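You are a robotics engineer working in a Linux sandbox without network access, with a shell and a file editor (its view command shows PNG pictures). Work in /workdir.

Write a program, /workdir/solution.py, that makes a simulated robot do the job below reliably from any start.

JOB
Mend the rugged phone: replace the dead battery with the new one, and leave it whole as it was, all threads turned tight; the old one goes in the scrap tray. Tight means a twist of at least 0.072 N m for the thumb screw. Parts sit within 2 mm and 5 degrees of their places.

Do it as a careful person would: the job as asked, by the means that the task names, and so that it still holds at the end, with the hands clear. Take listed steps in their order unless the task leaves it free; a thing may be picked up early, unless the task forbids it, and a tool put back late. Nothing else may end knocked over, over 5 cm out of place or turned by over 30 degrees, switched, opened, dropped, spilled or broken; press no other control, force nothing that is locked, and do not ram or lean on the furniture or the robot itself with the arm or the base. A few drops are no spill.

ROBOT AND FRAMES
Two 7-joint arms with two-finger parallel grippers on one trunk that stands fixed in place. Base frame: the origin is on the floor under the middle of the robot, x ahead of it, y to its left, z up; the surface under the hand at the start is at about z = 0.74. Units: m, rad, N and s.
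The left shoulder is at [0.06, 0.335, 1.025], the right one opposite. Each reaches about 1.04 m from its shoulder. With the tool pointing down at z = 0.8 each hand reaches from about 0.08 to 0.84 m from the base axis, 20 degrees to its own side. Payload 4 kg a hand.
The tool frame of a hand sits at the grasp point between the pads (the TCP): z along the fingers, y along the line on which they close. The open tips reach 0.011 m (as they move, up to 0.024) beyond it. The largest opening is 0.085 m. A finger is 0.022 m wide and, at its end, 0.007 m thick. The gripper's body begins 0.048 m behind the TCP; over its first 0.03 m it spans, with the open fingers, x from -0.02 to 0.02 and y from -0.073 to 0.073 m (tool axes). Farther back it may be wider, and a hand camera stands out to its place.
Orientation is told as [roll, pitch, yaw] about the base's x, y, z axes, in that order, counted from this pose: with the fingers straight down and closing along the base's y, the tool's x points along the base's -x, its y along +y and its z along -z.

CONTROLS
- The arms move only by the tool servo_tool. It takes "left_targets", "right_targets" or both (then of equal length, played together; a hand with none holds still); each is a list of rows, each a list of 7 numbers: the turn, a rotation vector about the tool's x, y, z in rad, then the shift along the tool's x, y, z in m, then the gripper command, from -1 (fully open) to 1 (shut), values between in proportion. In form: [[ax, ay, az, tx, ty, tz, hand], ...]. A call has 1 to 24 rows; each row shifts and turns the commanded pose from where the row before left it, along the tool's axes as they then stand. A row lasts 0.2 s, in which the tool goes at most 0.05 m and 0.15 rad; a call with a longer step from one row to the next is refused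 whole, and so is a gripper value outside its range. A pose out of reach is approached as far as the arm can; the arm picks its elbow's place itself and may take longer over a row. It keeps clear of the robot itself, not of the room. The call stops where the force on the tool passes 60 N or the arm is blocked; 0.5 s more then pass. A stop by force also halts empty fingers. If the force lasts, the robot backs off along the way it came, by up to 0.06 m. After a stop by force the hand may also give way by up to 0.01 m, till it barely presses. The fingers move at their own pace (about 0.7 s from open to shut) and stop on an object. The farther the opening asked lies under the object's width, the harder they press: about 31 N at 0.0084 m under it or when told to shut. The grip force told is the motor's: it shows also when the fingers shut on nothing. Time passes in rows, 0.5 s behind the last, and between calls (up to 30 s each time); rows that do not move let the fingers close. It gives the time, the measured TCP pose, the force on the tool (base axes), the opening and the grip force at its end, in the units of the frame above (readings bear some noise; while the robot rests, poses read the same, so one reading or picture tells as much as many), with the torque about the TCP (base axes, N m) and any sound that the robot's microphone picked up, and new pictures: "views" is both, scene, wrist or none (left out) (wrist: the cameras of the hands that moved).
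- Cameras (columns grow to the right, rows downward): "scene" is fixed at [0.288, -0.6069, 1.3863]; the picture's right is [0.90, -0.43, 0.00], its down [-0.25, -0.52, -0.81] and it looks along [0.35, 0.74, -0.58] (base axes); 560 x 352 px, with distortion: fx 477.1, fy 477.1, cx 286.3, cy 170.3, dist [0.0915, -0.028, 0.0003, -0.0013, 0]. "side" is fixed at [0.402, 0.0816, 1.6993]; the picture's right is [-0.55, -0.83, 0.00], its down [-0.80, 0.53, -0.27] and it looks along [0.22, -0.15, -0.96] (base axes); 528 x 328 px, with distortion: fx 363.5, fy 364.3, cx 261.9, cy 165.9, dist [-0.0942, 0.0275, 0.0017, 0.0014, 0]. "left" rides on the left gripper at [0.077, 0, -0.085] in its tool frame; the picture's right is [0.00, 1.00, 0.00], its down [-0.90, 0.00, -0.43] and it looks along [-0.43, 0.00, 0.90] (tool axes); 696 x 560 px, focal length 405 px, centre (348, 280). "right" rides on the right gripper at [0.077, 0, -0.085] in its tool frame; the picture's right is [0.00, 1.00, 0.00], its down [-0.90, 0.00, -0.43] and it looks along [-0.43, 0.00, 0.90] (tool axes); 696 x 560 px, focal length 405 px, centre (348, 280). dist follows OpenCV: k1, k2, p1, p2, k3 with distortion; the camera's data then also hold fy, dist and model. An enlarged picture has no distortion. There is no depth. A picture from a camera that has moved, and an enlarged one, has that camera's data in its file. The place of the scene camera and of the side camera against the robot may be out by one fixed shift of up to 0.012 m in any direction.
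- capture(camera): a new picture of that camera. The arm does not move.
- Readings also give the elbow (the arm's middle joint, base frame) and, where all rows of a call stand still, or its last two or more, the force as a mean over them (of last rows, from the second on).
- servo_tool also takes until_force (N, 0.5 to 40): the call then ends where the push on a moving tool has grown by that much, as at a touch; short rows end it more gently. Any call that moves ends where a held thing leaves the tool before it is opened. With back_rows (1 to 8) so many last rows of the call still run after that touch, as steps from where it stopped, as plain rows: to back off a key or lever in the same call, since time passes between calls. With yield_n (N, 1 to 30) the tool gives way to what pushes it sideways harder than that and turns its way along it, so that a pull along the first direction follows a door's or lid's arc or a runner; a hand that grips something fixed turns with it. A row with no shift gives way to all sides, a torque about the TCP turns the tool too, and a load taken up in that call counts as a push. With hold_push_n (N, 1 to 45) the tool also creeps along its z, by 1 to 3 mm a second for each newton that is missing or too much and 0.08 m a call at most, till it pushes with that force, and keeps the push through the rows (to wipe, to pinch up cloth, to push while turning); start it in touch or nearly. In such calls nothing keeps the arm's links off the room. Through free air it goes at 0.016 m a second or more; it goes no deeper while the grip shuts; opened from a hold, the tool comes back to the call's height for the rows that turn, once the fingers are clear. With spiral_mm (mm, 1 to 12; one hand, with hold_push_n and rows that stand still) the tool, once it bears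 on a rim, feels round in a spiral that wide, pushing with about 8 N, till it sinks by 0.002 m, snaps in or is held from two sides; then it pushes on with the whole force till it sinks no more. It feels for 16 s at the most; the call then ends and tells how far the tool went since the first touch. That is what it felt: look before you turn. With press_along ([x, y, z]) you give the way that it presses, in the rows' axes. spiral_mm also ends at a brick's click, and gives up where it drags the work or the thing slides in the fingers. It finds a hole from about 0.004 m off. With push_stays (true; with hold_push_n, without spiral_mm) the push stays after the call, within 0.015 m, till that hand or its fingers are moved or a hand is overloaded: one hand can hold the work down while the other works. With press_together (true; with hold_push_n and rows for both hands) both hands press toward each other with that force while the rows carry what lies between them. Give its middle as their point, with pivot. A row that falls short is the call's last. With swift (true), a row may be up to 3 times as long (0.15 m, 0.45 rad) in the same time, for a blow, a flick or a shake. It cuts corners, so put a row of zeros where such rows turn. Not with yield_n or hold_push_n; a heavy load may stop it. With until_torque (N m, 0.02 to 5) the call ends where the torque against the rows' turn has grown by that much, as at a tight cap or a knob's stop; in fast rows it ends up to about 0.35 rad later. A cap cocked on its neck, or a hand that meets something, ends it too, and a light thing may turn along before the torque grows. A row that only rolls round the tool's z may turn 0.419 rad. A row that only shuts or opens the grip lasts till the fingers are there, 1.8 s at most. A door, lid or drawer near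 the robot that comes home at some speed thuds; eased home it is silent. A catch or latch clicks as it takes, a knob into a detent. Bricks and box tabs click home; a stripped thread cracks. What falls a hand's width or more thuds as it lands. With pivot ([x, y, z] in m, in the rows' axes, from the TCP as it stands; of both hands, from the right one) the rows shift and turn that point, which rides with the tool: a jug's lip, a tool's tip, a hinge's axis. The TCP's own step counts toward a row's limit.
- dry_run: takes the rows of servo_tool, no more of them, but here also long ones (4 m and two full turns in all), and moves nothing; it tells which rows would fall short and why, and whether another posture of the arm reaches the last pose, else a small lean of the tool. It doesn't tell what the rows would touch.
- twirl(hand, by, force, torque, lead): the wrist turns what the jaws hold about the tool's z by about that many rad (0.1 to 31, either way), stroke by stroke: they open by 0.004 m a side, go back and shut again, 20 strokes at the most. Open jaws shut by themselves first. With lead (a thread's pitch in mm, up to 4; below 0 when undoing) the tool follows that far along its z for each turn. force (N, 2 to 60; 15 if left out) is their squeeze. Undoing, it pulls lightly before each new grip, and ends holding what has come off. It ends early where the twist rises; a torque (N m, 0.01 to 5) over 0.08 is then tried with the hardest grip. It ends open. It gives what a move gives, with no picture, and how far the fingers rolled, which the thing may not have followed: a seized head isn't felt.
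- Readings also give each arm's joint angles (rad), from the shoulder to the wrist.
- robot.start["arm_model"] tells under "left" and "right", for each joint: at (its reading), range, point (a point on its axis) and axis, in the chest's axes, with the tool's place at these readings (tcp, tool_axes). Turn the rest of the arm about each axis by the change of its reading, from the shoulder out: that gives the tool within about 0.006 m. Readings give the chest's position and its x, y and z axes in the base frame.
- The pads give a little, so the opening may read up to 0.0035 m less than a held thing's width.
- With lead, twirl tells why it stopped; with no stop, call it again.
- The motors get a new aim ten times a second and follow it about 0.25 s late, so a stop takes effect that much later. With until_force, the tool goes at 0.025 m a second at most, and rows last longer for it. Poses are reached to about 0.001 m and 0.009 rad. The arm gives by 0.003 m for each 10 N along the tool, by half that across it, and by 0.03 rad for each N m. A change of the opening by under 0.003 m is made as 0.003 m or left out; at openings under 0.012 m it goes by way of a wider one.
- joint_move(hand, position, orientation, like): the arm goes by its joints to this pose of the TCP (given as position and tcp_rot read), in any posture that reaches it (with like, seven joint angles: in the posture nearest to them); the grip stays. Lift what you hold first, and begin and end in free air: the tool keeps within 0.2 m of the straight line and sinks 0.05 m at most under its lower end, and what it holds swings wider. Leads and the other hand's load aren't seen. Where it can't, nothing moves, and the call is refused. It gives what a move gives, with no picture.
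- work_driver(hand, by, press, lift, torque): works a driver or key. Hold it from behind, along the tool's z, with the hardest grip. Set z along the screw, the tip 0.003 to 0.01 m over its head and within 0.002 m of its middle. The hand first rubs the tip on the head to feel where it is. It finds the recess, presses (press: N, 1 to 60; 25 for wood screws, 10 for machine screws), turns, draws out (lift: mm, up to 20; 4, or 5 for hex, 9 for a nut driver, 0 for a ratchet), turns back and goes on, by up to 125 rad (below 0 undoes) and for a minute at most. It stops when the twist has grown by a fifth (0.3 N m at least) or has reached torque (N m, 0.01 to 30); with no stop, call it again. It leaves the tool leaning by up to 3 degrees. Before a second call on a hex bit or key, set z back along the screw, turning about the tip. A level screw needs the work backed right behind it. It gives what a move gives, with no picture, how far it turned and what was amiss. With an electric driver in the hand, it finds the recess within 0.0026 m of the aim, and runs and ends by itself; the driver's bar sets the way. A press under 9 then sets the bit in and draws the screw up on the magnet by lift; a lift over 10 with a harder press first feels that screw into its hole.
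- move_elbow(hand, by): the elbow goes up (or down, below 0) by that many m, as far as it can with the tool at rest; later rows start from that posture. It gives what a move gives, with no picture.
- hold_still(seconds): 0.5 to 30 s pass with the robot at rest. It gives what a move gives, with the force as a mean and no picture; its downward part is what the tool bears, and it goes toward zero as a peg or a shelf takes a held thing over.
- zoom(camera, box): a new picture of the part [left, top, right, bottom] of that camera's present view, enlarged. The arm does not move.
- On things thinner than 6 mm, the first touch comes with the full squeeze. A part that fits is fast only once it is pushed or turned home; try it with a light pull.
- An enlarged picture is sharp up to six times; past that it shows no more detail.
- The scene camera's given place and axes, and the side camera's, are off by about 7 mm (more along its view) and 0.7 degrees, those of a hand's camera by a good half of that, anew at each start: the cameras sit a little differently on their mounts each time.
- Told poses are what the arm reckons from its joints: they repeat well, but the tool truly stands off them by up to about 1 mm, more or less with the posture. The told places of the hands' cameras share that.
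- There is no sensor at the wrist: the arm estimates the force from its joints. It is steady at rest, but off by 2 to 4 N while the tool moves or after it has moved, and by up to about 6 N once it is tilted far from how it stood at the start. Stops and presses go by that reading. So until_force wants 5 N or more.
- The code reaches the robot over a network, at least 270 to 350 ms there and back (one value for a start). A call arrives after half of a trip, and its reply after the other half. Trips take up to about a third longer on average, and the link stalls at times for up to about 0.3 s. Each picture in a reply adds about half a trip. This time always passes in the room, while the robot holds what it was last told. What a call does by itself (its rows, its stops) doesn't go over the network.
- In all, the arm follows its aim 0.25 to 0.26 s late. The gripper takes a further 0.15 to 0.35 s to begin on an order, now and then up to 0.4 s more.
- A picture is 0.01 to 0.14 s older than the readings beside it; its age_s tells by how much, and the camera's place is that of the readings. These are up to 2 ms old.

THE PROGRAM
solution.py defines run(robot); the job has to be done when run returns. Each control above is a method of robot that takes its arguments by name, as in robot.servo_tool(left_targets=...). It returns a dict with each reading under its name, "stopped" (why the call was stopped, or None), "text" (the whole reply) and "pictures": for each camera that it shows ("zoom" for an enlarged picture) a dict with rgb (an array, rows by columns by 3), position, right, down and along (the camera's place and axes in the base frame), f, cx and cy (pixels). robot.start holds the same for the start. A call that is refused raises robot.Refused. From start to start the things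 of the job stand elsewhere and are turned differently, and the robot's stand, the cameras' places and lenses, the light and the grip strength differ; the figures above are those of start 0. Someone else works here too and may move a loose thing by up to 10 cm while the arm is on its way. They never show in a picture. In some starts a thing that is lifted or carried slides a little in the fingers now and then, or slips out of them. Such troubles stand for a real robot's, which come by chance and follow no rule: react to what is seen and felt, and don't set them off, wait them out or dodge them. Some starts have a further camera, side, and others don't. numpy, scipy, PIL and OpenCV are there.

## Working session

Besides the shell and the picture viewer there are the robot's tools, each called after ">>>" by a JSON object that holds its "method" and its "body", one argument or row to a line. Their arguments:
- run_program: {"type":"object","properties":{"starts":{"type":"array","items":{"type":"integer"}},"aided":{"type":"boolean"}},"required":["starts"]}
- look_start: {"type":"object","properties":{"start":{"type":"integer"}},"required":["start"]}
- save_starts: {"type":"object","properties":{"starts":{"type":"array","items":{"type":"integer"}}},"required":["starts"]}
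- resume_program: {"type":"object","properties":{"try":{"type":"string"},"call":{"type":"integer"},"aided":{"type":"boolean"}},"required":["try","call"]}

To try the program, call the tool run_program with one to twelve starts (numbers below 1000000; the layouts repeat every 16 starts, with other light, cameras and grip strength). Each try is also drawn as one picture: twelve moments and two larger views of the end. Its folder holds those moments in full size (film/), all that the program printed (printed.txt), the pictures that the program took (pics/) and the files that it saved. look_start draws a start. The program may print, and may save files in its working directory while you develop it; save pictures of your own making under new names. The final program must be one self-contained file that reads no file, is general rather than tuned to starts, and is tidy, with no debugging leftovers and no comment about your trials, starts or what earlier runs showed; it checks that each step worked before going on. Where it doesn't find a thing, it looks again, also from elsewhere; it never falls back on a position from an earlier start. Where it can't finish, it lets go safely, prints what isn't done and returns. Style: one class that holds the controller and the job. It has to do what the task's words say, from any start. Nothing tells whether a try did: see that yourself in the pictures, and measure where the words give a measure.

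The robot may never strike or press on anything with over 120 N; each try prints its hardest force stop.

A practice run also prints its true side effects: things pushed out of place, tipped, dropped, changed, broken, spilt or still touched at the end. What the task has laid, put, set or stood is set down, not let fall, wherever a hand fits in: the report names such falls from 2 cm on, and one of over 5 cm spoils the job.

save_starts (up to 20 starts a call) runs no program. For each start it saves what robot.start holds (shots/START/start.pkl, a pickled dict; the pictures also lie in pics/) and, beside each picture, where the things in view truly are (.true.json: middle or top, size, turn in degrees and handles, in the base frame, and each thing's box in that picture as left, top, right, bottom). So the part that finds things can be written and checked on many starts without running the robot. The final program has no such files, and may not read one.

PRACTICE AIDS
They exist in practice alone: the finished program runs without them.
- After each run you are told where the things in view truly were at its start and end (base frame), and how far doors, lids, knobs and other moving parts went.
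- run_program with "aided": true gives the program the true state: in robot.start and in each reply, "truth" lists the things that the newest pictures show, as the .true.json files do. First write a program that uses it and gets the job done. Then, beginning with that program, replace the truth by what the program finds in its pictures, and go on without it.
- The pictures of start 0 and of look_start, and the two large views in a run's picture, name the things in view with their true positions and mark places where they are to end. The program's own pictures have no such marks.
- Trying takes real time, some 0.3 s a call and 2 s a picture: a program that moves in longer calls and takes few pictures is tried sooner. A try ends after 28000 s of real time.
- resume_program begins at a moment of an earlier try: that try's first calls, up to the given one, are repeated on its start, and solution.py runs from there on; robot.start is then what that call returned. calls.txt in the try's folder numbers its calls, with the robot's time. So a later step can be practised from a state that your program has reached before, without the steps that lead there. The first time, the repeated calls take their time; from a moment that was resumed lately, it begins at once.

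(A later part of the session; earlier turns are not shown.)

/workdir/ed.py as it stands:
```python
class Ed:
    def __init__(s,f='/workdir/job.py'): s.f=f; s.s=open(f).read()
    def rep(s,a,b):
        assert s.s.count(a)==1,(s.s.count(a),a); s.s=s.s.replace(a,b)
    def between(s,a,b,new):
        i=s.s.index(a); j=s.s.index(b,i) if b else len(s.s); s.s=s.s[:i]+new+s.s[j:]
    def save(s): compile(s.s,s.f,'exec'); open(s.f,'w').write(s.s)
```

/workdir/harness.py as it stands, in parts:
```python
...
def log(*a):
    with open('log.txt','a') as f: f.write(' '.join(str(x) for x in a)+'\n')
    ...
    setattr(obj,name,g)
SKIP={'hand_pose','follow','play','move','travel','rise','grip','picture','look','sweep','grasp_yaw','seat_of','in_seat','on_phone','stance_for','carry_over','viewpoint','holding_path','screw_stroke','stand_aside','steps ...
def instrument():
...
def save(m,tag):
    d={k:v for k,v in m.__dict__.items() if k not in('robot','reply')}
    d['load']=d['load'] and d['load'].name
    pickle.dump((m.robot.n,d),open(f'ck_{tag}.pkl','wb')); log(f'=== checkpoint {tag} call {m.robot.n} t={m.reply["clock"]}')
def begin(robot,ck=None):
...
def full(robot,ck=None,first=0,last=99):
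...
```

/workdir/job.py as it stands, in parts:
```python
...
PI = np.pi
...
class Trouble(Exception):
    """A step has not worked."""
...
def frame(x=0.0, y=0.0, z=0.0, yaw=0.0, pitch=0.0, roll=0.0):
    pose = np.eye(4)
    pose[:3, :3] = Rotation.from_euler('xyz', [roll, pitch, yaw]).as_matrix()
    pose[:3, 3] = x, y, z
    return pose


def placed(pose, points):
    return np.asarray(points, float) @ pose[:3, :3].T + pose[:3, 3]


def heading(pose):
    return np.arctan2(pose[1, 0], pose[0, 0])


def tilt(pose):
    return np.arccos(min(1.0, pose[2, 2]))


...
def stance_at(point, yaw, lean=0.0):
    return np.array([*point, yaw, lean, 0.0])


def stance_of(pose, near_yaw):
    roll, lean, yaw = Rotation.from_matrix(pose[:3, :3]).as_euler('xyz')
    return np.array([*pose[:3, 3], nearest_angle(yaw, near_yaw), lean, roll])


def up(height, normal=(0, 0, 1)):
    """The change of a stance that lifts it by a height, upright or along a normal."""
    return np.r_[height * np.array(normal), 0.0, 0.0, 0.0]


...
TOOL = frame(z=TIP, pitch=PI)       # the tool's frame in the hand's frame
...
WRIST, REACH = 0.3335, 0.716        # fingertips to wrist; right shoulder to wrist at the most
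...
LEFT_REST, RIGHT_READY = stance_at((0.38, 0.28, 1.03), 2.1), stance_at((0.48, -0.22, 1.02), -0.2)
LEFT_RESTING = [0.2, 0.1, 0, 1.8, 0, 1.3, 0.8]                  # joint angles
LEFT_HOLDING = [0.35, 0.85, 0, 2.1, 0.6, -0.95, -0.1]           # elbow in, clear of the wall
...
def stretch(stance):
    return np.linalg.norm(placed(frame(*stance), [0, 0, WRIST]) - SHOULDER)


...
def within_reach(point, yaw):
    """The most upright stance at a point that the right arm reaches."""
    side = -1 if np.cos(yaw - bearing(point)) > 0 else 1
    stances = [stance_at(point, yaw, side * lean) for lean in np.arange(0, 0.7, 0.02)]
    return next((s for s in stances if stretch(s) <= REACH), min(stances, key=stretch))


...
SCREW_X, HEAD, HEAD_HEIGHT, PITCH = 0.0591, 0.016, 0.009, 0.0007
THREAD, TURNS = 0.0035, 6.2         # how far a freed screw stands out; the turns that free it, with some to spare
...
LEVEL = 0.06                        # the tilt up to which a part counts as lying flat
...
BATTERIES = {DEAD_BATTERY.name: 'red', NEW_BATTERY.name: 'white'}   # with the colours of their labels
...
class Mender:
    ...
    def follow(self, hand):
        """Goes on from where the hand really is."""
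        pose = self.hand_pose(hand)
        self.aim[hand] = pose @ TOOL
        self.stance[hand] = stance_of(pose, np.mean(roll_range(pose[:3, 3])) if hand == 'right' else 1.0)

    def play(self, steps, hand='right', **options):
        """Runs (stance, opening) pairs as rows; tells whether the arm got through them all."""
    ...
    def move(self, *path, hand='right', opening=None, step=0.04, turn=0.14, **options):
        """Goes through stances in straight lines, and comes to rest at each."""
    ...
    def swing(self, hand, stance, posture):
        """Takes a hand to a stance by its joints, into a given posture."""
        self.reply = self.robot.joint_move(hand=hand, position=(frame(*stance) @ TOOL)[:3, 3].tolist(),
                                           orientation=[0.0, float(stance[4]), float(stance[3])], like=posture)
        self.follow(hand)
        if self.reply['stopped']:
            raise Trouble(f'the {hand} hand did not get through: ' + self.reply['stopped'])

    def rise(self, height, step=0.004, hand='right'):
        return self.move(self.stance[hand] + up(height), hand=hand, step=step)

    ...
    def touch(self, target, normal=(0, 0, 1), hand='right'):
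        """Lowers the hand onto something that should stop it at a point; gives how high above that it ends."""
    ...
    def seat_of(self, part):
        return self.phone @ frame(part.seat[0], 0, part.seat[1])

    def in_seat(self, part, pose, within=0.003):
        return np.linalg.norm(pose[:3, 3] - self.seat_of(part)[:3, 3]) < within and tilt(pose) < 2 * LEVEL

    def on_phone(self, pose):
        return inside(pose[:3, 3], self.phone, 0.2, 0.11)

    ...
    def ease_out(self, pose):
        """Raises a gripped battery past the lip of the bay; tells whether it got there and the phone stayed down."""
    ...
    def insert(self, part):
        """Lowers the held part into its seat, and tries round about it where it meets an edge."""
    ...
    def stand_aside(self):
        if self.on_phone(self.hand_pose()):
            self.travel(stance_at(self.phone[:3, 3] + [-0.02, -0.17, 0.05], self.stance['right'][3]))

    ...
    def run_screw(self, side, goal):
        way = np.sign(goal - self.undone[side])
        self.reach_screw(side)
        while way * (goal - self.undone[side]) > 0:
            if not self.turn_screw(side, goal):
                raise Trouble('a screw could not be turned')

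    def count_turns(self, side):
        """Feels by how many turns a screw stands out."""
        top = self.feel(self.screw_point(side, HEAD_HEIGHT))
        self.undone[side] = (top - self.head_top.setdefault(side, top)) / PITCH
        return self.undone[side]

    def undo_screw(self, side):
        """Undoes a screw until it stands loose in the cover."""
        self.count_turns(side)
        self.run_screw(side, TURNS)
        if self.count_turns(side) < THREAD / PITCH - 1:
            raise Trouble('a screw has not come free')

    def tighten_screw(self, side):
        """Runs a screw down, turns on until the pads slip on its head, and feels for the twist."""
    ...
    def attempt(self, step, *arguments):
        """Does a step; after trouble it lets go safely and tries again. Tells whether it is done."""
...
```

```bash
cd /workdir && sed -n 515,580p runs/048_start18/log.txt | cut -c1-220
```

```text
    measure(new battery, (0.7190,-0.2514,0.7510)y0.2t0.4) = (0.7197,-0.2517,0.7510)y0.2t0.4
    find(new battery) = (0.7197,-0.2517,0.7510)y0.2t0.4
  >take(new battery, (0.7197,-0.2517,0.7510)y0.2t0.4, -1.5708)
      [224] r6  t=625.9 p=[0.7192, -0.2514, 0.7925] e=[-0.5  0.3 -0.8] r=[0.005, -0.004, -1.569] F=[-0.2, -0.5, -1.1] Tz=0.05 w=0.0634 g=0.0   
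      [225] r5 {'until_force': 8} t=627.7 p=[0.7202, -0.2518, 0.7763] e=[ 0.5 -0.1  0.5] r=[0.005, -0.004, -1.569] F=[-0.3, 0.0, 0.8] Tz=0.11 w=0.0634 g=0.1   
      [226] r13 {'until_force': 6} t=630.9 p=[0.7204, -0.2519, 0.7622] e=[ 0.7 -0.2  9.4] r=[0.003, -0.004, -1.569] F=[-1.0, 1.3, 1.9] Tz=0.29 w=0.0634 g=0.8  row 12 (right hand): FORCE; the commanded pose now lies on th
    touch([ 0.7197 -0.2517  0.7378], [0. 0. 1.]) = 0.0004
      [227] r4  t=632.5 p=[0.7202, -0.2518, 0.767] e=[ 0.5 -0.2  0.3] r=[0.005, -0.004, -1.569] F=[-0.3, 1.0, 1.4] Tz=0.12 w=0.0634 g=0.0   
      [228] r1  t=634.1 p=[0.7201, -0.2518, 0.7668] e=[ 0.4 -0.2  0.1] r=[0.005, -0.004, -1.569] F=[0.4, 0.7, 0.8] Tz=0.13 w=0.0541 g=35.0   
  >lift(new battery, (0.7197,-0.2516,0.7513)y0.2t0.0, (0.0000,0.0000,0.0000)y-)
  >load_offset()
      [229] capture
    load_offset() = 0.0001
      [230] r6  t=636.7 p=[0.7202, -0.2517, 0.7745] e=[ 0.5 -0.1 -0.2] r=[0.005, -0.004, -1.569] F=[-0.7, 2.9, 0.1] Tz=0.0 w=0.0541 g=35.1   
    take(new battery, (0.7197,-0.2517,0.7510)y0.2t0.4, -1.5708) = True
  >insert(new battery)
      [231] r13  t=640.0 p=[0.6627, 0.0302, 0.8124] e=[ 1.2  0.9 -0.1] r=[0.005, -0.004, -1.569] F=[-0.3, -0.8, -0.1] Tz=0.04 w=0.0452 g=0.0  row 13 (right hand): the held thing left the tool; the commanded pose is now t
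  >lose_load()
!!! Trouble: the new battery slipped out of the fingers.
  >let_go()
  >release()
      [232] r1  t=641.4 p=[0.6627, 0.0301, 0.8122] e=[ 0.  -0.1 -0.2] r=[0.005, -0.004, -1.569] F=[-0.1, -0.8, -0.1] Tz=0.04 w=0.0531 g=0.1   
      [233] r5  t=643.3 p=[0.6623, 0.0297, 0.8246] e=[-0.3 -0.5  0.2] r=[0.005, -0.004, -1.569] F=[-1.5, 0.1, 0.0] Tz=-0.16 w=0.0531 g=0.0   
  >install(new battery)
  >find(new battery)
  >seek(new battery, [0.6628 0.0301    nan])
  >free_phone()
  >measure(new battery, (0.6615,0.0294,0.7639)y0.3t0.0)
      [234] r6  t=645.3 p=[0.6617, 0.0241, 0.829] e=[0.2 0.  0.1] r=[0.005, -0.004, -1.569] F=[-1.0, 0.1, 0.0] Tz=-0.06 w=0.0851 g=0.2   
      [235] capture
    match(view, new battery, (0.6615,0.0294,0.7639)y0.3t0.0) = [(0.6556,0.0288,0.7646)y-4.3t0.0, 0.2800] cpu0.1
    spot(view, new battery, [0.6615 0.0294 0.7639], 0.0500, 0.7639) = [[0.6127, (0.6805,0.0224,0.7639)y84.0t0.0], [0.5514, (0.6505,0.0244,0.7639)y-84.0t0.0], [0.3488, (0.7085,0.0244,0.7639)y-84.0t0.0]] cpu0.4
    match(view, new battery, (0.6805,0.0224,0.7639)y84.0t0.0) = [(0.6791,0.0201,0.7587)y89.9t9.3, 0.5600] cpu0.4
    match(view, new battery, (0.6805,0.0224,0.7639)y174.0t0.0) = [(0.6804,0.0180,0.7629)y173.8t0.0, 0.3000] cpu0.2
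    match(view, new battery, (0.6805,0.0224,0.7639)y-96.0t0.0) = [(0.6791,0.0201,0.7586)y-90.1t9.2, 0.5600] cpu0.6
    match(view, new battery, (0.6805,0.0224,0.7639)y-6.0t0.0) = [(0.6796,0.0276,0.7700)y-2.1t20.2, 0.5267] cpu0.4
    match(view, new battery, (0.6505,0.0244,0.7639)y-84.0t0.0) = [(0.6504,0.0217,0.7582)y-92.8t0.0, 0.2600] cpu0.2
    match(view, new battery, (0.6505,0.0244,0.7639)y6.0t0.0) = [(0.6549,0.0213,0.7636)y-6.2t0.0, 0.2667] cpu0.2
    match(view, new battery, (0.6505,0.0244,0.7639)y96.0t0.0) = [(0.6495,0.0269,0.7670)y89.6t9.7, 0.2467] cpu0.1
    match(view, new battery, (0.6505,0.0244,0.7639)y-174.0t0.0) = [(0.6557,0.0262,0.7618)y166.4t32.0, 0.3933] cpu0.2
    match(view, new battery, (0.7085,0.0244,0.7639)y-84.0t0.0) = [(0.7082,0.0208,0.7601)y-86.3t0.0, 0.1333] cpu0.3
    match(view, new battery, (0.7085,0.0244,0.7639)y6.0t0.0) = [(0.7076,0.0335,0.7824)y-0.0t0.0, 0.2667] cpu0.2
    match(view, new battery, (0.7085,0.0244,0.7639)y96.0t0.0) = [(0.7082,0.0196,0.7627)y84.6t0.0, 0.1467] cpu0.2
    match(view, new battery, (0.7085,0.0244,0.7639)y-174.0t0.0) = [(0.7139,0.0254,0.7621)y-180.0t0.0, 0.1667] cpu0.2
    spot(view, new battery, [0.6615 0.0294 0.7639], 0.0700, 0.7639) = [[0.6938, (0.6542,0.0282,0.7639)y0.0t0.0], [0.5624, (0.6522,-0.0178,0.7639)y-90.0t0.0], [0.4773, (0.6702,-0.0178,0.7639)y-90.0t0.0]] cpu0.3
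    match(view, new battery, (0.6715,0.0282,0.7639)y0.0t0.0) = [(0.6710,0.0292,0.7721)y-2.2t15.2, 0.9800] cpu0.4
    recognise(view, new battery, (0.6615,0.0294,0.7639)y0.3t0.0, 0.0500) = (0.6710,0.0292,0.7721)y-2.2t15.2 cpu4.3
    measure(new battery, (0.6615,0.0294,0.7639)y0.3t0.0) = (0.6710,0.0292,0.7721)y-2.2t15.2
    seek(new battery, [0.6628 0.0301    nan]) = (0.6710,0.0292,0.7721)y-2.2t15.2
    find(new battery) = (0.6710,0.0292,0.7721)y-2.2t15.2
  >fetch(new battery)
  >find(new battery)
  >measure(new battery, (0.6710,0.0292,0.7721)y-2.2t15.2)
      [236] r4  t=651.8 p=[0.6677, 0.0227, 0.8372] e=[-0.7  0.3  0. ] r=[-0.002, -0.002, -1.613] F=[-0.3, 0.3, 0.3] Tz=-0.02 w=0.0851 g=0.0   
      [237] capture
    match(view, new battery, (0.6710,0.0292,0.7721)y-2.2t15.2) = [(0.6708,0.0294,0.7718)y-2.3t15.8, 0.9800] cpu0.5
    recognise(view, new battery, (0.6710,0.0292,0.7721)y-2.2t15.2, 0.0500) = (0.6708,0.0294,0.7718)y-2.3t15.8 cpu0.5
    measure(new battery, (0.6710,0.0292,0.7721)y-2.2t15.2) = (0.6708,0.0294,0.7718)y-2.3t15.8
    find(new battery) = (0.6708,0.0294,0.7718)y-2.3t15.8
  >choose_spots(new battery)
      [238] r8  t=655.8 p=[0.6478, -0.1689, 0.9192] e=[-0.1 -0.6  0.2] r=[0.001, 0.004, -0.155] F=[-0.3, -0.6, 0.5] Tz=0.1 w=0.0851 g=0.1   
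      [239] capture
    free_spots(view, [ 0.6944 -0.1756  0.744 ], 0.1700, 0.7440, [0.0900, 0.0700], blu) = [[ 0.7204 -0.2036  0.744 ], [ 0.6944 -0.3276  0.744 ], [ 0.8444 -0.2216  0.744 ]] cpu0.1
  >shift(new battery)
  >find(new battery)
  >measure(new battery, (0.6708,0.0294,0.7718)y-2.3t15.8)
```

```bash
cd /workdir && cat > e5.py <<'EOF'
from ed import Ed
e=Ed()
e.rep("LEVEL = 0.06                        #","LEVEL = 0.035                       #")
e.rep("< within and tilt(pose) < 2 * LEVEL","< within and tilt(pose) < 0.12")
e.rep("        self.holding_phone = False\n        self.undone","        self.undone")
e.between("    def swing(","    def rise(",'''    def swing(self, hand, stance, posture, retries=5):
        """Takes a hand to a stance by its joints, into a given posture; the way is not always found at once."""
        try:
            self.reply = self.robot.joint_move(hand=hand, position=(frame(*stance) @ TOOL)[:3, 3].tolist(),
                                               orientation=[0.0, float(stance[4]), float(stance[3])], like=posture)
        except self.robot.Refused:
            if not retries:
                raise
            return self.swing(hand, stance, posture, retries - 1)
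        self.follow(hand)
        if self.reply['stopped']:
            raise Trouble(f'the {hand} hand did not get through: ' + self.reply['stopped'])

''')
e.between("    def hold_phone(","    # ------------------------------------------------------------------------ the screws",'''    def phone_is_held(self):
        return self.reply['left_wrist_force'][2] > 15

    def hold_phone(self):
        """The left hand holds the phone down in its jig, leaning out of the right hand's way."""
        if self.phone_is_held():
            return
        self.free_phone()
        self.stand_aside()
        yaw, lean = heading(self.phone) + 2.25, PI / 3
        on_rim = stance_at(placed(self.phone, [-0.047, 0.031, 0]) - 0.011 * frame(yaw=yaw, pitch=lean)[:3, 0], yaw, lean)
        self.swing('left', on_rim + up(0.08), LEFT_HOLDING)
        if not self.move(on_rim + up(0.008), hand='left') or abs(self.touch(on_rim[:3], hand='left')) > 0.003:
            raise Trouble('the left hand did not find the rim of the phone')
        down = -self.aim['left'][2, :3]
        self.play([(self.stance['left'], 0.0)] * 5, 'left', hold_push_n=30, press_along=down.tolist(), push_stays=True)
        if not self.phone_is_held():
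            raise Trouble('the left hand does not press on the phone')

    def free_phone(self):
        """Takes the left hand back to its place of rest."""
        if np.linalg.norm(self.stance['left'][:3] - LEFT_REST[:3]) > 0.05:
            self.stand_aside()
            self.rise(max(0.0, self.phone[2, 3] + 0.1 - self.stance['left'][2]), 0.02, 'left')
            self.swing('left', LEFT_REST, LEFT_RESTING)

''')
e.between("    def undo_screw(","    def tighten_screw(",'''    def undo_screw(self, side):
        """Undoes a screw until it stands loose in the cover."""
        self.count_turns(side)
        for doubt in (1, 2):
            self.run_screw(side, TURNS)
            if self.count_turns(side) > THREAD / PITCH - doubt:
                return
        raise Trouble('a screw has not come free')

''')
e.rep('''            if self.count_turns(side) > 0.7:
                raise Trouble('a screw has not gone down')
        self.run_screw(side, -0.8)
''','''            if self.count_turns(side) > 1.8:
                raise Trouble('a screw has not gone down')
        self.run_screw(side, min(self.undone[side], 0) - 0.8)
''')
e.rep('''        opening, seated, flat, lean = width + 0.009, self.in_seat(part, pose), tilt(pose) < LEVEL, 0.0
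        if flat or seated:
            pose = frame(*pose[:2, 3], (self.seat_of(part) if seated else pose)[2, 3], heading(pose))
            lean = max((within_reach([*place[:2, 3], rim + 0.02], yaw)[4] for place in (pose, self.seat_of(part))), key=abs)
        grasp = frame(yaw=yaw - heading(pose)) @ frame(aside, pitch=lean)
        top, normal = stance_of(pose @ grasp, yaw), pose[:3, 2]
''','''        opening, seated, flat = width + 0.009, self.in_seat(part, pose), tilt(pose) < LEVEL
        if flat or seated:
            pose = frame(*pose[:2, 3], (self.seat_of(part) if seated else pose)[2, 3], heading(pose))
        grasp = frame(yaw=yaw - heading(pose)) @ frame(aside)
        if flat or seated:
            lean = max((within_reach([*place[:2, 3], rim + 0.02], yaw)[4] for place in (pose, self.seat_of(part))), key=abs)
        else:
            lean = min((lean for lean in np.arange(-0.6, 0.61, 0.02)
                        if stretch(stance_of(pose @ grasp @ frame(pitch=lean), yaw) + up(0.03)) <= REACH), key=abs, default=None)
            if lean is None:
                return False
        grasp = grasp @ frame(pitch=lean)
        top, normal = stance_of(pose @ grasp, yaw), pose[:3, 2]
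''')
e.rep('''        caught = part.name in BATTERIES and in_bay and not self.ease_out(pose)
        start''','''        if tilt(pose) > 0.12 and self.on_phone(pose):
            uphill = np.array([0, 0, 1]) - pose[2, 2] * pose[:3, 2]
            self.move(self.stance['right'] + up(0.003, uphill / np.linalg.norm(uphill)), step=0.002)
        caught = part.name in BATTERIES and in_bay and not self.ease_out(pose)
        start''')
e.rep("            self.move(stance_at(self.stance['right'][:3], self.stance['right'][3]))\n","            self.move(stance_at(self.stance['right'][:3], self.stance['right'][3], stance_of(grasp, 0)[4]))\n")
e.rep("        for _ in range(5):\n            try:\n                step","        for _ in range(8):\n            try:\n                step")
e.save()
EOF
python3 e5.py && sed -i "s/'hand_pose','follow'/'hand_pose','phone_is_held','follow'/" harness.py && cat > solution.py <<'EOF'
import sys; sys.path.insert(0,'/workdir')
import harness
def run(robot):
    m=harness.begin(robot,'/workdir/runs/048_start18/ck_7.pkl')
    import job, numpy as np
    job.print=lambda *a:(print(m.reply['clock'],*a),harness.log('!!!',*a))
    m.follow('right'); m.opening['right']=0.053
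    m.places['new battery']=job.frame(0.6628,0.0301,np.nan)
    print(sorted(robot.start.keys()))
    print(m.attempt(m.install,job.NEW_BATTERY))
    print(m.reply['left_wrist_force'])
EOF
```

```text
(no output)
```

>>> {"method": "resume_program", "body": {
  "try": "048_start18",
  "call": 233,
  "aided": true
}}

```text
start 18: the program ran to its end; ended at 724 s after 40 calls; force stops 0; side effects: none; picture: runs/050_start18/film.png
truly, at the start (base frame, m): new battery middle [0.735, -0.181, 0.747], turned -58.0 degrees; back cover middle [0.669, 0.03, 0.769], turned -90.0 degrees; thumb screw middle [0.61, 0.03, 0.775], turned -90.0 degrees; thumb screw middle [0.728, 0.03, 0.775], turned -90.0 degrees; fix scrap top [0.668, 0.22, 0.744], turned -90.0 degrees; scrap tray middle [0.668, 0.22, 0.755], turned -90.0 degrees; rugged phone middle [0.678, 0.03, 0.762], turned -90.0 degrees
truly, at the end (base frame, m): new battery middle [0.662, 0.03, 0.76], turned -90.0 degrees; back cover middle [0.495, -0.135, 0.745], turned -90.0 degrees; battery connector middle [0.678, -0.128, 0.748], turned -90.0 degrees; battery bracket middle [0.663, -0.203, 0.747], turned -90.0 degrees; thumb screw middle [0.436, -0.135, 0.751], turned -15.0 degrees; thumb screw middle [0.554, -0.134, 0.751], turned -17.0 degrees; fix scrap top [0.668, 0.22, 0.744], turned -90.0 degrees; rugged phone middle [0.678, 0.029, 0.762], turned -90.0 degrees; scrap tray middle [0.668, 0.22, 0.755], turned -90.0 degrees; leaflet middle [0.909, 0.034, 0.873], turned -86.0 degrees
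DIVERGED 0.14807139754391244
['arm_model', 'chest axes', 'chest position', 'clock', 'left_elbow', 'left_ft_torque', 'left_gripper_force', 'left_joint angles', 'left_position', 'left_tcp_rot', 'left_width', 'left_wrist_force', 'pictures', "right joints allow a turn about the tool's z of", 'right_elbow', 'right_ft_torque', 'right_gripper_force', 'right_joint angles', 'right_position', 'right_tcp_rot', 'right_width', 'right_wrist_force', 'stopped', 'text', 'truth']
True
[-1.0, 2.4, -0.3]
```

```bash
cd /workdir && grep -v "^      \[" runs/050_start18/log.txt | grep -v "  match(\|  spot(" | cut -c1-150 | sed -n 8,60p; ls runs | head -30; ls runs/00*/pics | grep -i zoom | head
```

```text
    measure(new battery, (0.6613,0.0295,0.7639)y0.1t0.0) = (0.6709,0.0293,0.7722)y-2.2t15.1
    seek(new battery, [0.6628 0.0301    nan]) = (0.6709,0.0293,0.7722)y-2.2t15.1
    find(new battery) = (0.6709,0.0293,0.7722)y-2.2t15.1
  >fetch(new battery)
  >find(new battery)
  >measure(new battery, (0.6709,0.0293,0.7722)y-2.2t15.1)
    recognise(view, new battery, (0.6709,0.0293,0.7722)y-2.2t15.1, 0.0500) = (0.6710,0.0292,0.7719)y-2.1t15.3 cpu0.6
    measure(new battery, (0.6709,0.0293,0.7722)y-2.2t15.1) = (0.6710,0.0292,0.7719)y-2.1t15.3
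    find(new battery) = (0.6710,0.0292,0.7719)y-2.1t15.3
  >choose_spots(new battery)
    free_spots(view, [ 0.6944 -0.1756  0.744 ], 0.1700, 0.7440, [0.0900, 0.0700], blu) = [[ 0.7184 -0.2036  0.744 ], [ 0.6944 -0.3276  0.744 ], [ 0.84
  >shift(new battery)
  >find(new battery)
  >measure(new battery, (0.6710,0.0292,0.7719)y-2.1t15.3)
    recognise(view, new battery, (0.6710,0.0292,0.7719)y-2.1t15.3, 0.0500) = (0.6712,0.0297,0.7722)y-2.2t15.4 cpu0.7
    measure(new battery, (0.6710,0.0292,0.7719)y-2.1t15.3) = (0.6712,0.0297,0.7722)y-2.2t15.4
    find(new battery) = (0.6712,0.0297,0.7722)y-2.2t15.4
  >take(new battery, (0.6712,0.0297,0.7722)y-2.2t15.4, -1.5708, 0)
    touch([0.672  0.0268 0.7613], [-0.0762  0.2537  0.9643]) = -0.0062
  >lift(new battery, (0.6712,0.0297,0.7722)y-2.2t15.4, (0.0000,0.0000,0.0000)y)
  >load_offset()
    load_offset() = 0.0004
    take(new battery, (0.6712,0.0297,0.7722)y-2.2t15.4, -1.5708, 0) = True
  >put_down()
    touch([ 0.7184 -0.2031  0.7422]) = 0.0003
  >release()
  >find(new battery)
  >measure(new battery, (0.7181,-0.2035,0.7510)y0.0t0.1)
    measure(new battery, (0.7181,-0.2035,0.7510)y0.0t0.1) = (0.7179,-0.2040,0.7510)y0.0t0.1
    find(new battery) = (0.7179,-0.2040,0.7510)y0.0t0.1
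  >take(new battery, (0.7179,-0.2040,0.7510)y0.0t0.1, -1.5708)
    touch([ 0.7179 -0.204   0.7378], [0. 0. 1.]) = 0.0002
  >lift(new battery, (0.7179,-0.2039,0.7511)y0.0t0.0, (0.0000,0.0000,0.0000)y-)
  >load_offset()
    load_offset() = -0.0005
    take(new battery, (0.7179,-0.2040,0.7510)y0.0t0.1, -1.5708) = True
  >insert(new battery)
  >load_offset()
    load_offset() = -0.0000
    touch([0.6613 0.029  0.755 ]) = 0.0006
  >release()
  >free_phone()
  >find(new battery)
  >measure(new battery, (0.6617,0.0294,0.7644)y0.1t0.2)
    measure(new battery, (0.6617,0.0294,0.7644)y0.1t0.2) = (0.6617,0.0295,0.7644)y0.1t0.2
    find(new battery) = (0.6617,0.0295,0.7644)y0.1t0.2
002_start0
003_start0
004_start0
005_start0
006_start0
007_start0
008_start0
009_start0
010_start0
011_start0
012_start0
013_start0
014_start0
015_start0
016_start0
016_start1
016_start2
016_start4
016_start7
016_start8
017_start0
018_start0
019_start0
020_start0
021_start0
022_start2
022_start3
022_start4
022_start9
023_start1
001_zoom.json
001_zoom.png
002_zoom.json
002_zoom.png
003_zoom.json
003_zoom.png
004_zoom.json
004_zoom.png
005_zoom.json
005_zoom.png
```

View /workdir/runs/050_start18/film.png

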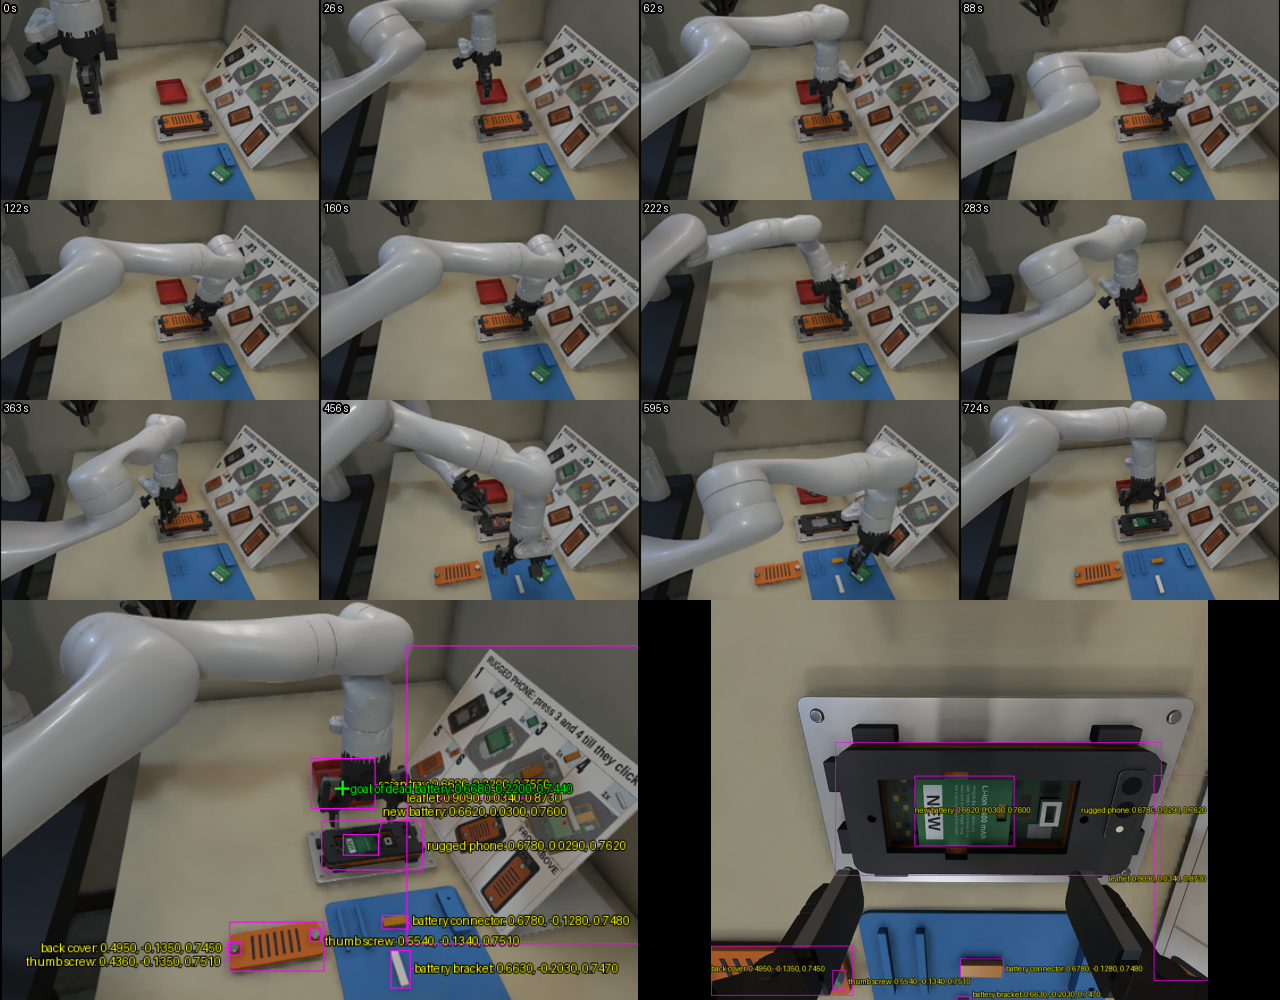

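```bash
cd /workdir && cat > stub.py <<'EOF'
import sys; sys.path.insert(0,'/workdir')
import harness
def run(robot): harness.full(robot)
EOF
cp stub.py solution.py
```

```text
(no output)
```

>>> {"method": "run_program", "body": {
  "starts": [144,145,146,147,148,149,150,151,152,153,155,159]
}}

```text
start 144: the program ran to its end; ended at 1092 s after 392 calls; force stops 0; side effects: none; picture: runs/051_start144/film.png
truly, at the start (base frame, m): new battery middle [0.683, -0.166, 0.747], turned -86.0 degrees; back cover middle [0.669, -0.02, 0.769], turned -90.0 degrees; thumb screw middle [0.61, -0.02, 0.775], turned -90.0 degrees; thumb screw middle [0.728, -0.02, 0.775], turned -90.0 degrees; fix scrap top [0.516, -0.033, 0.744], turned -90.0 degrees; scrap tray middle [0.516, -0.033, 0.755], turned -90.0 degrees; rugged phone middle [0.678, -0.02, 0.762], turned -90.0 degrees
truly, at the end (base frame, m): new battery middle [0.661, -0.02, 0.76], turned -90.0 degrees; back cover middle [0.669, -0.02, 0.769], turned -90.0 degrees; thumb screw middle [0.61, -0.019, 0.775], turned -47.0 degrees; thumb screw middle [0.728, -0.02, 0.775], turned -78.0 degrees; dead battery middle [0.521, -0.032, 0.747], turned -89.0 degrees; fix scrap top [0.516, -0.033, 0.744], turned -90.0 degrees; scrap tray middle [0.516, -0.033, 0.755], turned -90.0 degrees; rugged phone middle [0.678, -0.019, 0.762], turned -90.0 degrees
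702.9 Trouble: the cover slipped out of the fingers.
ALL DONE

start 145: the program ran to its end; ended at 859 s after 303 calls; force stops 0; side effects: none; picture: runs/051_start145/film.png
truly, at the start (base frame, m): new battery middle [0.627, -0.193, 0.747], turned -125.0 degrees; back cover middle [0.619, -0.02, 0.769], turned -90.0 degrees; thumb screw middle [0.56, -0.02, 0.775], turned -90.0 degrees; thumb screw middle [0.678, -0.02, 0.775], turned -90.0 degrees; fix scrap top [0.618, 0.17, 0.744], turned -90.0 degrees; scrap tray middle [0.618, 0.17, 0.755], turned -90.0 degrees; rugged phone middle [0.628, -0.02, 0.762], turned -90.0 degrees
truly, at the end (base frame, m): new battery middle [0.61, -0.02, 0.76], turned -90.0 degrees; back cover middle [0.618, -0.02, 0.769], turned -90.0 degrees; thumb screw middle [0.559, -0.02, 0.775], turned -49.0 degrees; thumb screw middle [0.677, -0.02, 0.775], turned -39.0 degrees; dead battery middle [0.626, 0.172, 0.747], turned -138.0 degrees; fix scrap top [0.618, 0.17, 0.744], turned -90.0 degrees; rugged phone middle [0.627, -0.02, 0.762], turned -90.0 degrees; scrap tray middle [0.618, 0.17, 0.755], turned -90.0 degrees
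ALL DONE

start 146: the program ran to its end; ended at 1099 s after 408 calls; force stops 0; side effects: none; picture: runs/051_start146/film.png
truly, at the start (base frame, m): new battery middle [0.735, -0.181, 0.747], turned -58.0 degrees; back cover middle [0.669, 0.03, 0.769], turned -90.0 degrees; thumb screw middle [0.61, 0.03, 0.775], turned -90.0 degrees; thumb screw middle [0.728, 0.03, 0.775], turned -90.0 degrees; fix scrap top [0.668, 0.22, 0.744], turned -90.0 degrees; scrap tray middle [0.668, 0.22, 0.755], turned -90.0 degrees; rugged phone middle [0.678, 0.03, 0.762], turned -90.0 degrees
truly, at the end (base frame, m): new battery middle [0.662, 0.031, 0.76], turned -90.0 degrees; back cover middle [0.67, 0.031, 0.769], turned -90.0 degrees; thumb screw middle [0.61, 0.031, 0.775], turned -44.0 degrees; thumb screw middle [0.728, 0.031, 0.775], turned -46.0 degrees; dead battery middle [0.677, 0.223, 0.747], turned -137.0 degrees; fix scrap top [0.668, 0.22, 0.744], turned -90.0 degrees; rugged phone middle [0.678, 0.031, 0.762], turned -90.0 degrees; scrap tray middle [0.668, 0.22, 0.755], turned -90.0 degrees
ALL DONE

start 147: the program ran to its end; ended at 548 s after 177 calls; force stops 0; side effects: fix phone was pushed out of place; picture: runs/051_start147/film.png
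truly, at the start (base frame, m): new battery middle [0.663, -0.331, 0.747], turned -57.0 degrees; back cover middle [0.619, -0.12, 0.769], turned -90.0 degrees; thumb screw middle [0.56, -0.12, 0.775], turned -90.0 degrees; thumb screw middle [0.678, -0.12, 0.775], turned -90.0 degrees; fix scrap top [0.618, 0.07, 0.744], turned -90.0 degrees; scrap tray middle [0.618, 0.07, 0.755], turned -90.0 degrees; rugged phone middle [0.628, -0.12, 0.762], turned -90.0 degrees
truly, at the end (base frame, m): new battery middle [0.663, -0.331, 0.747], turned -57.0 degrees; back cover middle [0.389, -0.384, 0.745], turned -90.0 degrees; battery connector middle [0.518, -0.237, 0.762], turned -79.0 degrees; battery bracket middle [0.479, -0.244, 0.76], turned -79.0 degrees; thumb screw middle [0.33, -0.385, 0.751], turned -33.0 degrees; thumb screw middle [0.447, -0.384, 0.751], turned -13.0 degrees; dead battery middle [0.483, -0.244, 0.754], turned -80.0 degrees; fix scrap top [0.618, 0.07, 0.744], turned -90.0 degrees; rugged phone middle [0.5, -0.24, 0.757], turned -79.0 degrees; scrap tray middle [0.618, 0.07, 0.755], turned -90.0 degrees
352.8 Trouble: the left hand did not find the rim of the phone.
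378.5 Trouble: the left hand did not find the rim of the phone.
404.2 Trouble: the left hand did not find the rim of the phone.
430.0 Trouble: the left hand did not find the rim of the phone.
455.8 Trouble: the left hand did not find the rim of the phone.
481.6 Trouble: the left hand did not find the rim of the phone.
507.4 Trouble: the left hand did not find the rim of the phone.
532.9 Trouble: the left hand did not find the rim of the phone.
FAILED take off the bracket

start 148: the program ran to its end; ended at 1044 s after 359 calls; force stops 0; side effects: none; picture: runs/051_start148/film.png
truly, at the start (base frame, m): new battery middle [0.747, -0.286, 0.747], turned -65.0 degrees; back cover middle [0.719, -0.07, 0.769], turned -90.0 degrees; thumb screw middle [0.66, -0.07, 0.775], turned -90.0 degrees; thumb screw middle [0.778, -0.07, 0.775], turned -90.0 degrees; fix scrap top [0.718, 0.12, 0.744], turned -90.0 degrees; scrap tray middle [0.718, 0.12, 0.755], turned -90.0 degrees
truly, at the end (base frame, m): new battery middle [0.711, -0.071, 0.76], turned -90.0 degrees; back cover middle [0.719, -0.07, 0.769], turned -90.0 degrees; thumb screw middle [0.66, -0.07, 0.775], turned -39.0 degrees; thumb screw middle [0.778, -0.07, 0.775], turned -34.0 degrees; fix scrap top [0.718, 0.12, 0.744], turned -90.0 degrees; rugged phone middle [0.728, -0.07, 0.762], turned -90.0 degrees
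ALL DONE

start 149: the program ran to its end; ended at 583 s after 192 calls; force stops 0; side effects: fix phone was pushed out of place; picture: runs/051_start149/film.png
truly, at the start (base frame, m): new battery middle [0.652, -0.176, 0.747], turned -78.0 degrees; back cover middle [0.619, -0.02, 0.769], turned -90.0 degrees; thumb screw middle [0.56, -0.02, 0.775], turned -90.0 degrees; thumb screw middle [0.678, -0.02, 0.775], turned -90.0 degrees; fix scrap top [0.618, 0.17, 0.744], turned -90.0 degrees; rugged phone middle [0.628, -0.02, 0.762], turned -90.0 degrees; scrap tray middle [0.618, 0.17, 0.755], turned -90.0 degrees
truly, at the end (base frame, m): new battery middle [0.652, -0.176, 0.747], turned -78.0 degrees; back cover middle [0.413, -0.282, 0.757], turned -90.0 degrees; thumb screw middle [0.353, -0.282, 0.766], turned -24.0 degrees; thumb screw middle [0.471, -0.282, 0.766], turned -17.0 degrees; fix scrap top [0.618, 0.17, 0.744], turned -90.0 degrees; rugged phone middle [0.421, -0.282, 0.75], turned -90.0 degrees; scrap tray middle [0.618, 0.17, 0.755], turned -90.0 degrees
317.1 Trouble: the cover slipped out of the fingers.
387.3 Trouble: the left hand did not find the rim of the phone.
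413.3 Trouble: the left hand did not find the rim of the phone.
439.1 Trouble: the left hand did not find the rim of the phone.
464.9 Trouble: the left hand did not find the rim of the phone.
490.8 Trouble: the left hand did not find the rim of the phone.
516.6 Trouble: the left hand did not find the rim of the phone.
542.6 Trouble: the left hand did not find the rim of the phone.
568.4 Trouble: the left hand did not find the rim of the phone.
FAILED take off the bracket

start 150: the program ran to its end; ended at 851 s after 305 calls; force stops 0; side effects: none; picture: runs/051_start150/film.png
truly, at the start (base frame, m): new battery middle [0.654, -0.189, 0.747], turned -86.0 degrees; back cover middle [0.619, -0.02, 0.769], turned -90.0 degrees; thumb screw middle [0.56, -0.02, 0.775], turned -90.0 degrees; thumb screw middle [0.678, -0.02, 0.775], turned -90.0 degrees; fix scrap top [0.618, 0.17, 0.744], turned -90.0 degrees; scrap tray middle [0.618, 0.17, 0.755], turned -90.0 degrees; rugged phone middle [0.628, -0.02, 0.762], turned -90.0 degrees; leaflet middle [0.862, -0.032, 0.873], turned -94.0 degrees
truly, at the end (base frame, m): new battery middle [0.611, -0.019, 0.76], turned -90.0 degrees; back cover middle [0.619, -0.02, 0.769], turned -90.0 degrees; thumb screw middle [0.56, -0.02, 0.775], turned -72.0 degrees; thumb screw middle [0.678, -0.02, 0.775], turned -41.0 degrees; dead battery middle [0.623, 0.172, 0.747], turned -138.0 degrees; fix scrap top [0.618, 0.17, 0.744], turned -90.0 degrees; rugged phone middle [0.628, -0.02, 0.762], turned -90.0 degrees; scrap tray middle [0.618, 0.17, 0.755], turned -90.0 degrees
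ALL DONE

start 151: the program ran to its end; ended at 914 s after 325 calls; force stops 0; side effects: none; picture: runs/051_start151/film.png
truly, at the start (base frame, m): new battery middle [0.595, -0.185, 0.753], turned -121.0 degrees; back cover middle [0.619, -0.02, 0.769], turned -90.0 degrees; thumb screw middle [0.56, -0.02, 0.775], turned -90.0 degrees; thumb screw middle [0.678, -0.02, 0.775], turned -90.0 degrees; fix scrap top [0.618, 0.17, 0.744], turned -90.0 degrees; scrap tray middle [0.618, 0.17, 0.755], turned -90.0 degrees; rugged phone middle [0.628, -0.02, 0.762], turned -90.0 degrees; leaflet middle [0.861, -0.062, 0.873], turned -93.0 degrees
truly, at the end (base frame, m): new battery middle [0.61, -0.02, 0.76], turned -90.0 degrees; back cover middle [0.618, -0.019, 0.769], turned -90.0 degrees; thumb screw middle [0.559, -0.02, 0.775], turned -37.0 degrees; thumb screw middle [0.677, -0.019, 0.775], turned -48.0 degrees; dead battery middle [0.622, 0.17, 0.747], turned -138.0 degrees; fix scrap top [0.618, 0.17, 0.744], turned -90.0 degrees; rugged phone middle [0.627, -0.02, 0.762], turned -90.0 degrees; scrap tray middle [0.618, 0.17, 0.755], turned -90.0 degrees
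ALL DONE

start 152: the program ran to its end; ended at 897 s after 325 calls; force stops 0; side effects: none; picture: runs/051_start152/film.png
truly, at the start (base frame, m): new battery middle [0.589, -0.229, 0.753], turned -102.0 degrees; back cover middle [0.619, -0.07, 0.769], turned -90.0 degrees; thumb screw middle [0.56, -0.07, 0.775], turned -90.0 degrees; thumb screw middle [0.678, -0.07, 0.775], turned -90.0 degrees; fix scrap top [0.618, 0.12, 0.744], turned -90.0 degrees; rugged phone middle [0.628, -0.07, 0.762], turned -90.0 degrees; scrap tray middle [0.618, 0.12, 0.755], turned -90.0 degrees
truly, at the end (base frame, m): new battery middle [0.611, -0.07, 0.76], turned -90.0 degrees; back cover middle [0.618, -0.07, 0.769], turned -90.0 degrees; thumb screw middle [0.559, -0.069, 0.775], turned -45.0 degrees; thumb screw middle [0.677, -0.07, 0.775], turned -35.0 degrees; dead battery middle [0.623, 0.12, 0.747], turned -90.0 degrees; fix scrap top [0.618, 0.12, 0.744], turned -90.0 degrees; rugged phone middle [0.627, -0.07, 0.762], turned -90.0 degrees; scrap tray middle [0.618, 0.12, 0.755], turned -90.0 degrees
ALL DONE

start 153: the program ran to its end; ended at 966 s after 338 calls; force stops 0; side effects: none; picture: runs/051_start153/film.png
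truly, at the start (base frame, m): new battery middle [0.627, -0.174, 0.747], turned -84.0 degrees; back cover middle [0.619, 0.03, 0.769], turned -90.0 degrees; thumb screw middle [0.56, 0.03, 0.775], turned -90.0 degrees; thumb screw middle [0.678, 0.03, 0.775], turned -90.0 degrees; fix scrap top [0.618, 0.22, 0.744], turned -90.0 degrees; scrap tray middle [0.618, 0.22, 0.755], turned -90.0 degrees; rugged phone middle [0.628, 0.03, 0.762], turned -90.0 degrees; leaflet middle [0.868, -0.071, 0.873], turned -89.0 degrees
truly, at the end (base frame, m): new battery middle [0.612, 0.029, 0.76], turned -89.0 degrees; back cover middle [0.62, 0.03, 0.769], turned -90.0 degrees; thumb screw middle [0.56, 0.029, 0.775], turned -45.0 degrees; thumb screw middle [0.678, 0.03, 0.775], turned -56.0 degrees; dead battery middle [0.627, 0.223, 0.747], turned -135.0 degrees; fix scrap top [0.618, 0.22, 0.744], turned -90.0 degrees; rugged phone middle [0.628, 0.03, 0.762], turned -90.0 degrees; scrap tray middle [0.618, 0.22, 0.755], turned -90.0 degrees
ALL DONE

start 155: the program ran to its end; ended at 1029 s after 357 calls; force stops 0; side effects: none; picture: runs/051_start155/film.png
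truly, at the start (base frame, m): new battery middle [0.767, -0.273, 0.747], turned -122.0 degrees; back cover middle [0.719, -0.07, 0.769], turned -90.0 degrees; thumb screw middle [0.66, -0.07, 0.775], turned -90.0 degrees; thumb screw middle [0.778, -0.07, 0.775], turned -90.0 degrees; fix scrap top [0.718, 0.12, 0.744], turned -90.0 degrees; scrap tray middle [0.718, 0.12, 0.755], turned -90.0 degrees; rugged phone middle [0.728, -0.07, 0.762], turned -90.0 degrees
truly, at the end (base frame, m): new battery middle [0.711, -0.07, 0.76], turned -90.0 degrees; back cover middle [0.719, -0.069, 0.769], turned -90.0 degrees; thumb screw middle [0.66, -0.069, 0.775], turned -43.0 degrees; thumb screw middle [0.778, -0.07, 0.775], turned 2.0 degrees; dead battery middle [0.723, 0.122, 0.747], turned -145.0 degrees; fix scrap top [0.718, 0.12, 0.744], turned -90.0 degrees; rugged phone middle [0.728, -0.07, 0.762], turned -90.0 degrees
ALL DONE

start 159: the program ran to its end; ended at 1279 s after 480 calls; force stops 0; side effects: none; picture: runs/051_start159/film.png
truly, at the start (base frame, m): new battery middle [0.664, -0.176, 0.747], turned -92.0 degrees; back cover middle [0.669, 0.03, 0.769], turned -90.0 degrees; thumb screw middle [0.61, 0.03, 0.775], turned -90.0 degrees; thumb screw middle [0.728, 0.03, 0.775], turned -90.0 degrees; fix scrap top [0.668, 0.22, 0.744], turned -90.0 degrees; scrap tray middle [0.668, 0.22, 0.755], turned -90.0 degrees; rugged phone middle [0.678, 0.03, 0.762], turned -90.0 degrees
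truly, at the end (base frame, m): new battery middle [0.661, 0.031, 0.76], turned -90.0 degrees; back cover middle [0.669, 0.031, 0.769], turned -90.0 degrees; thumb screw middle [0.61, 0.031, 0.775], turned -42.0 degrees; thumb screw middle [0.728, 0.031, 0.775], turned -15.0 degrees; dead battery middle [0.675, 0.224, 0.747], turned -137.0 degrees; fix scrap top [0.668, 0.22, 0.744], turned -90.0 degrees; rugged phone middle [0.678, 0.031, 0.762], turned -90.0 degrees; scrap tray middle [0.668, 0.22, 0.755], turned -90.0 degrees
649.3 Trouble: the new battery slipped out of the fingers.
716.6 Trouble: the new battery slipped out of the fingers.
870.4 Trouble: the cover slipped out of the fingers.
ALL DONE
```

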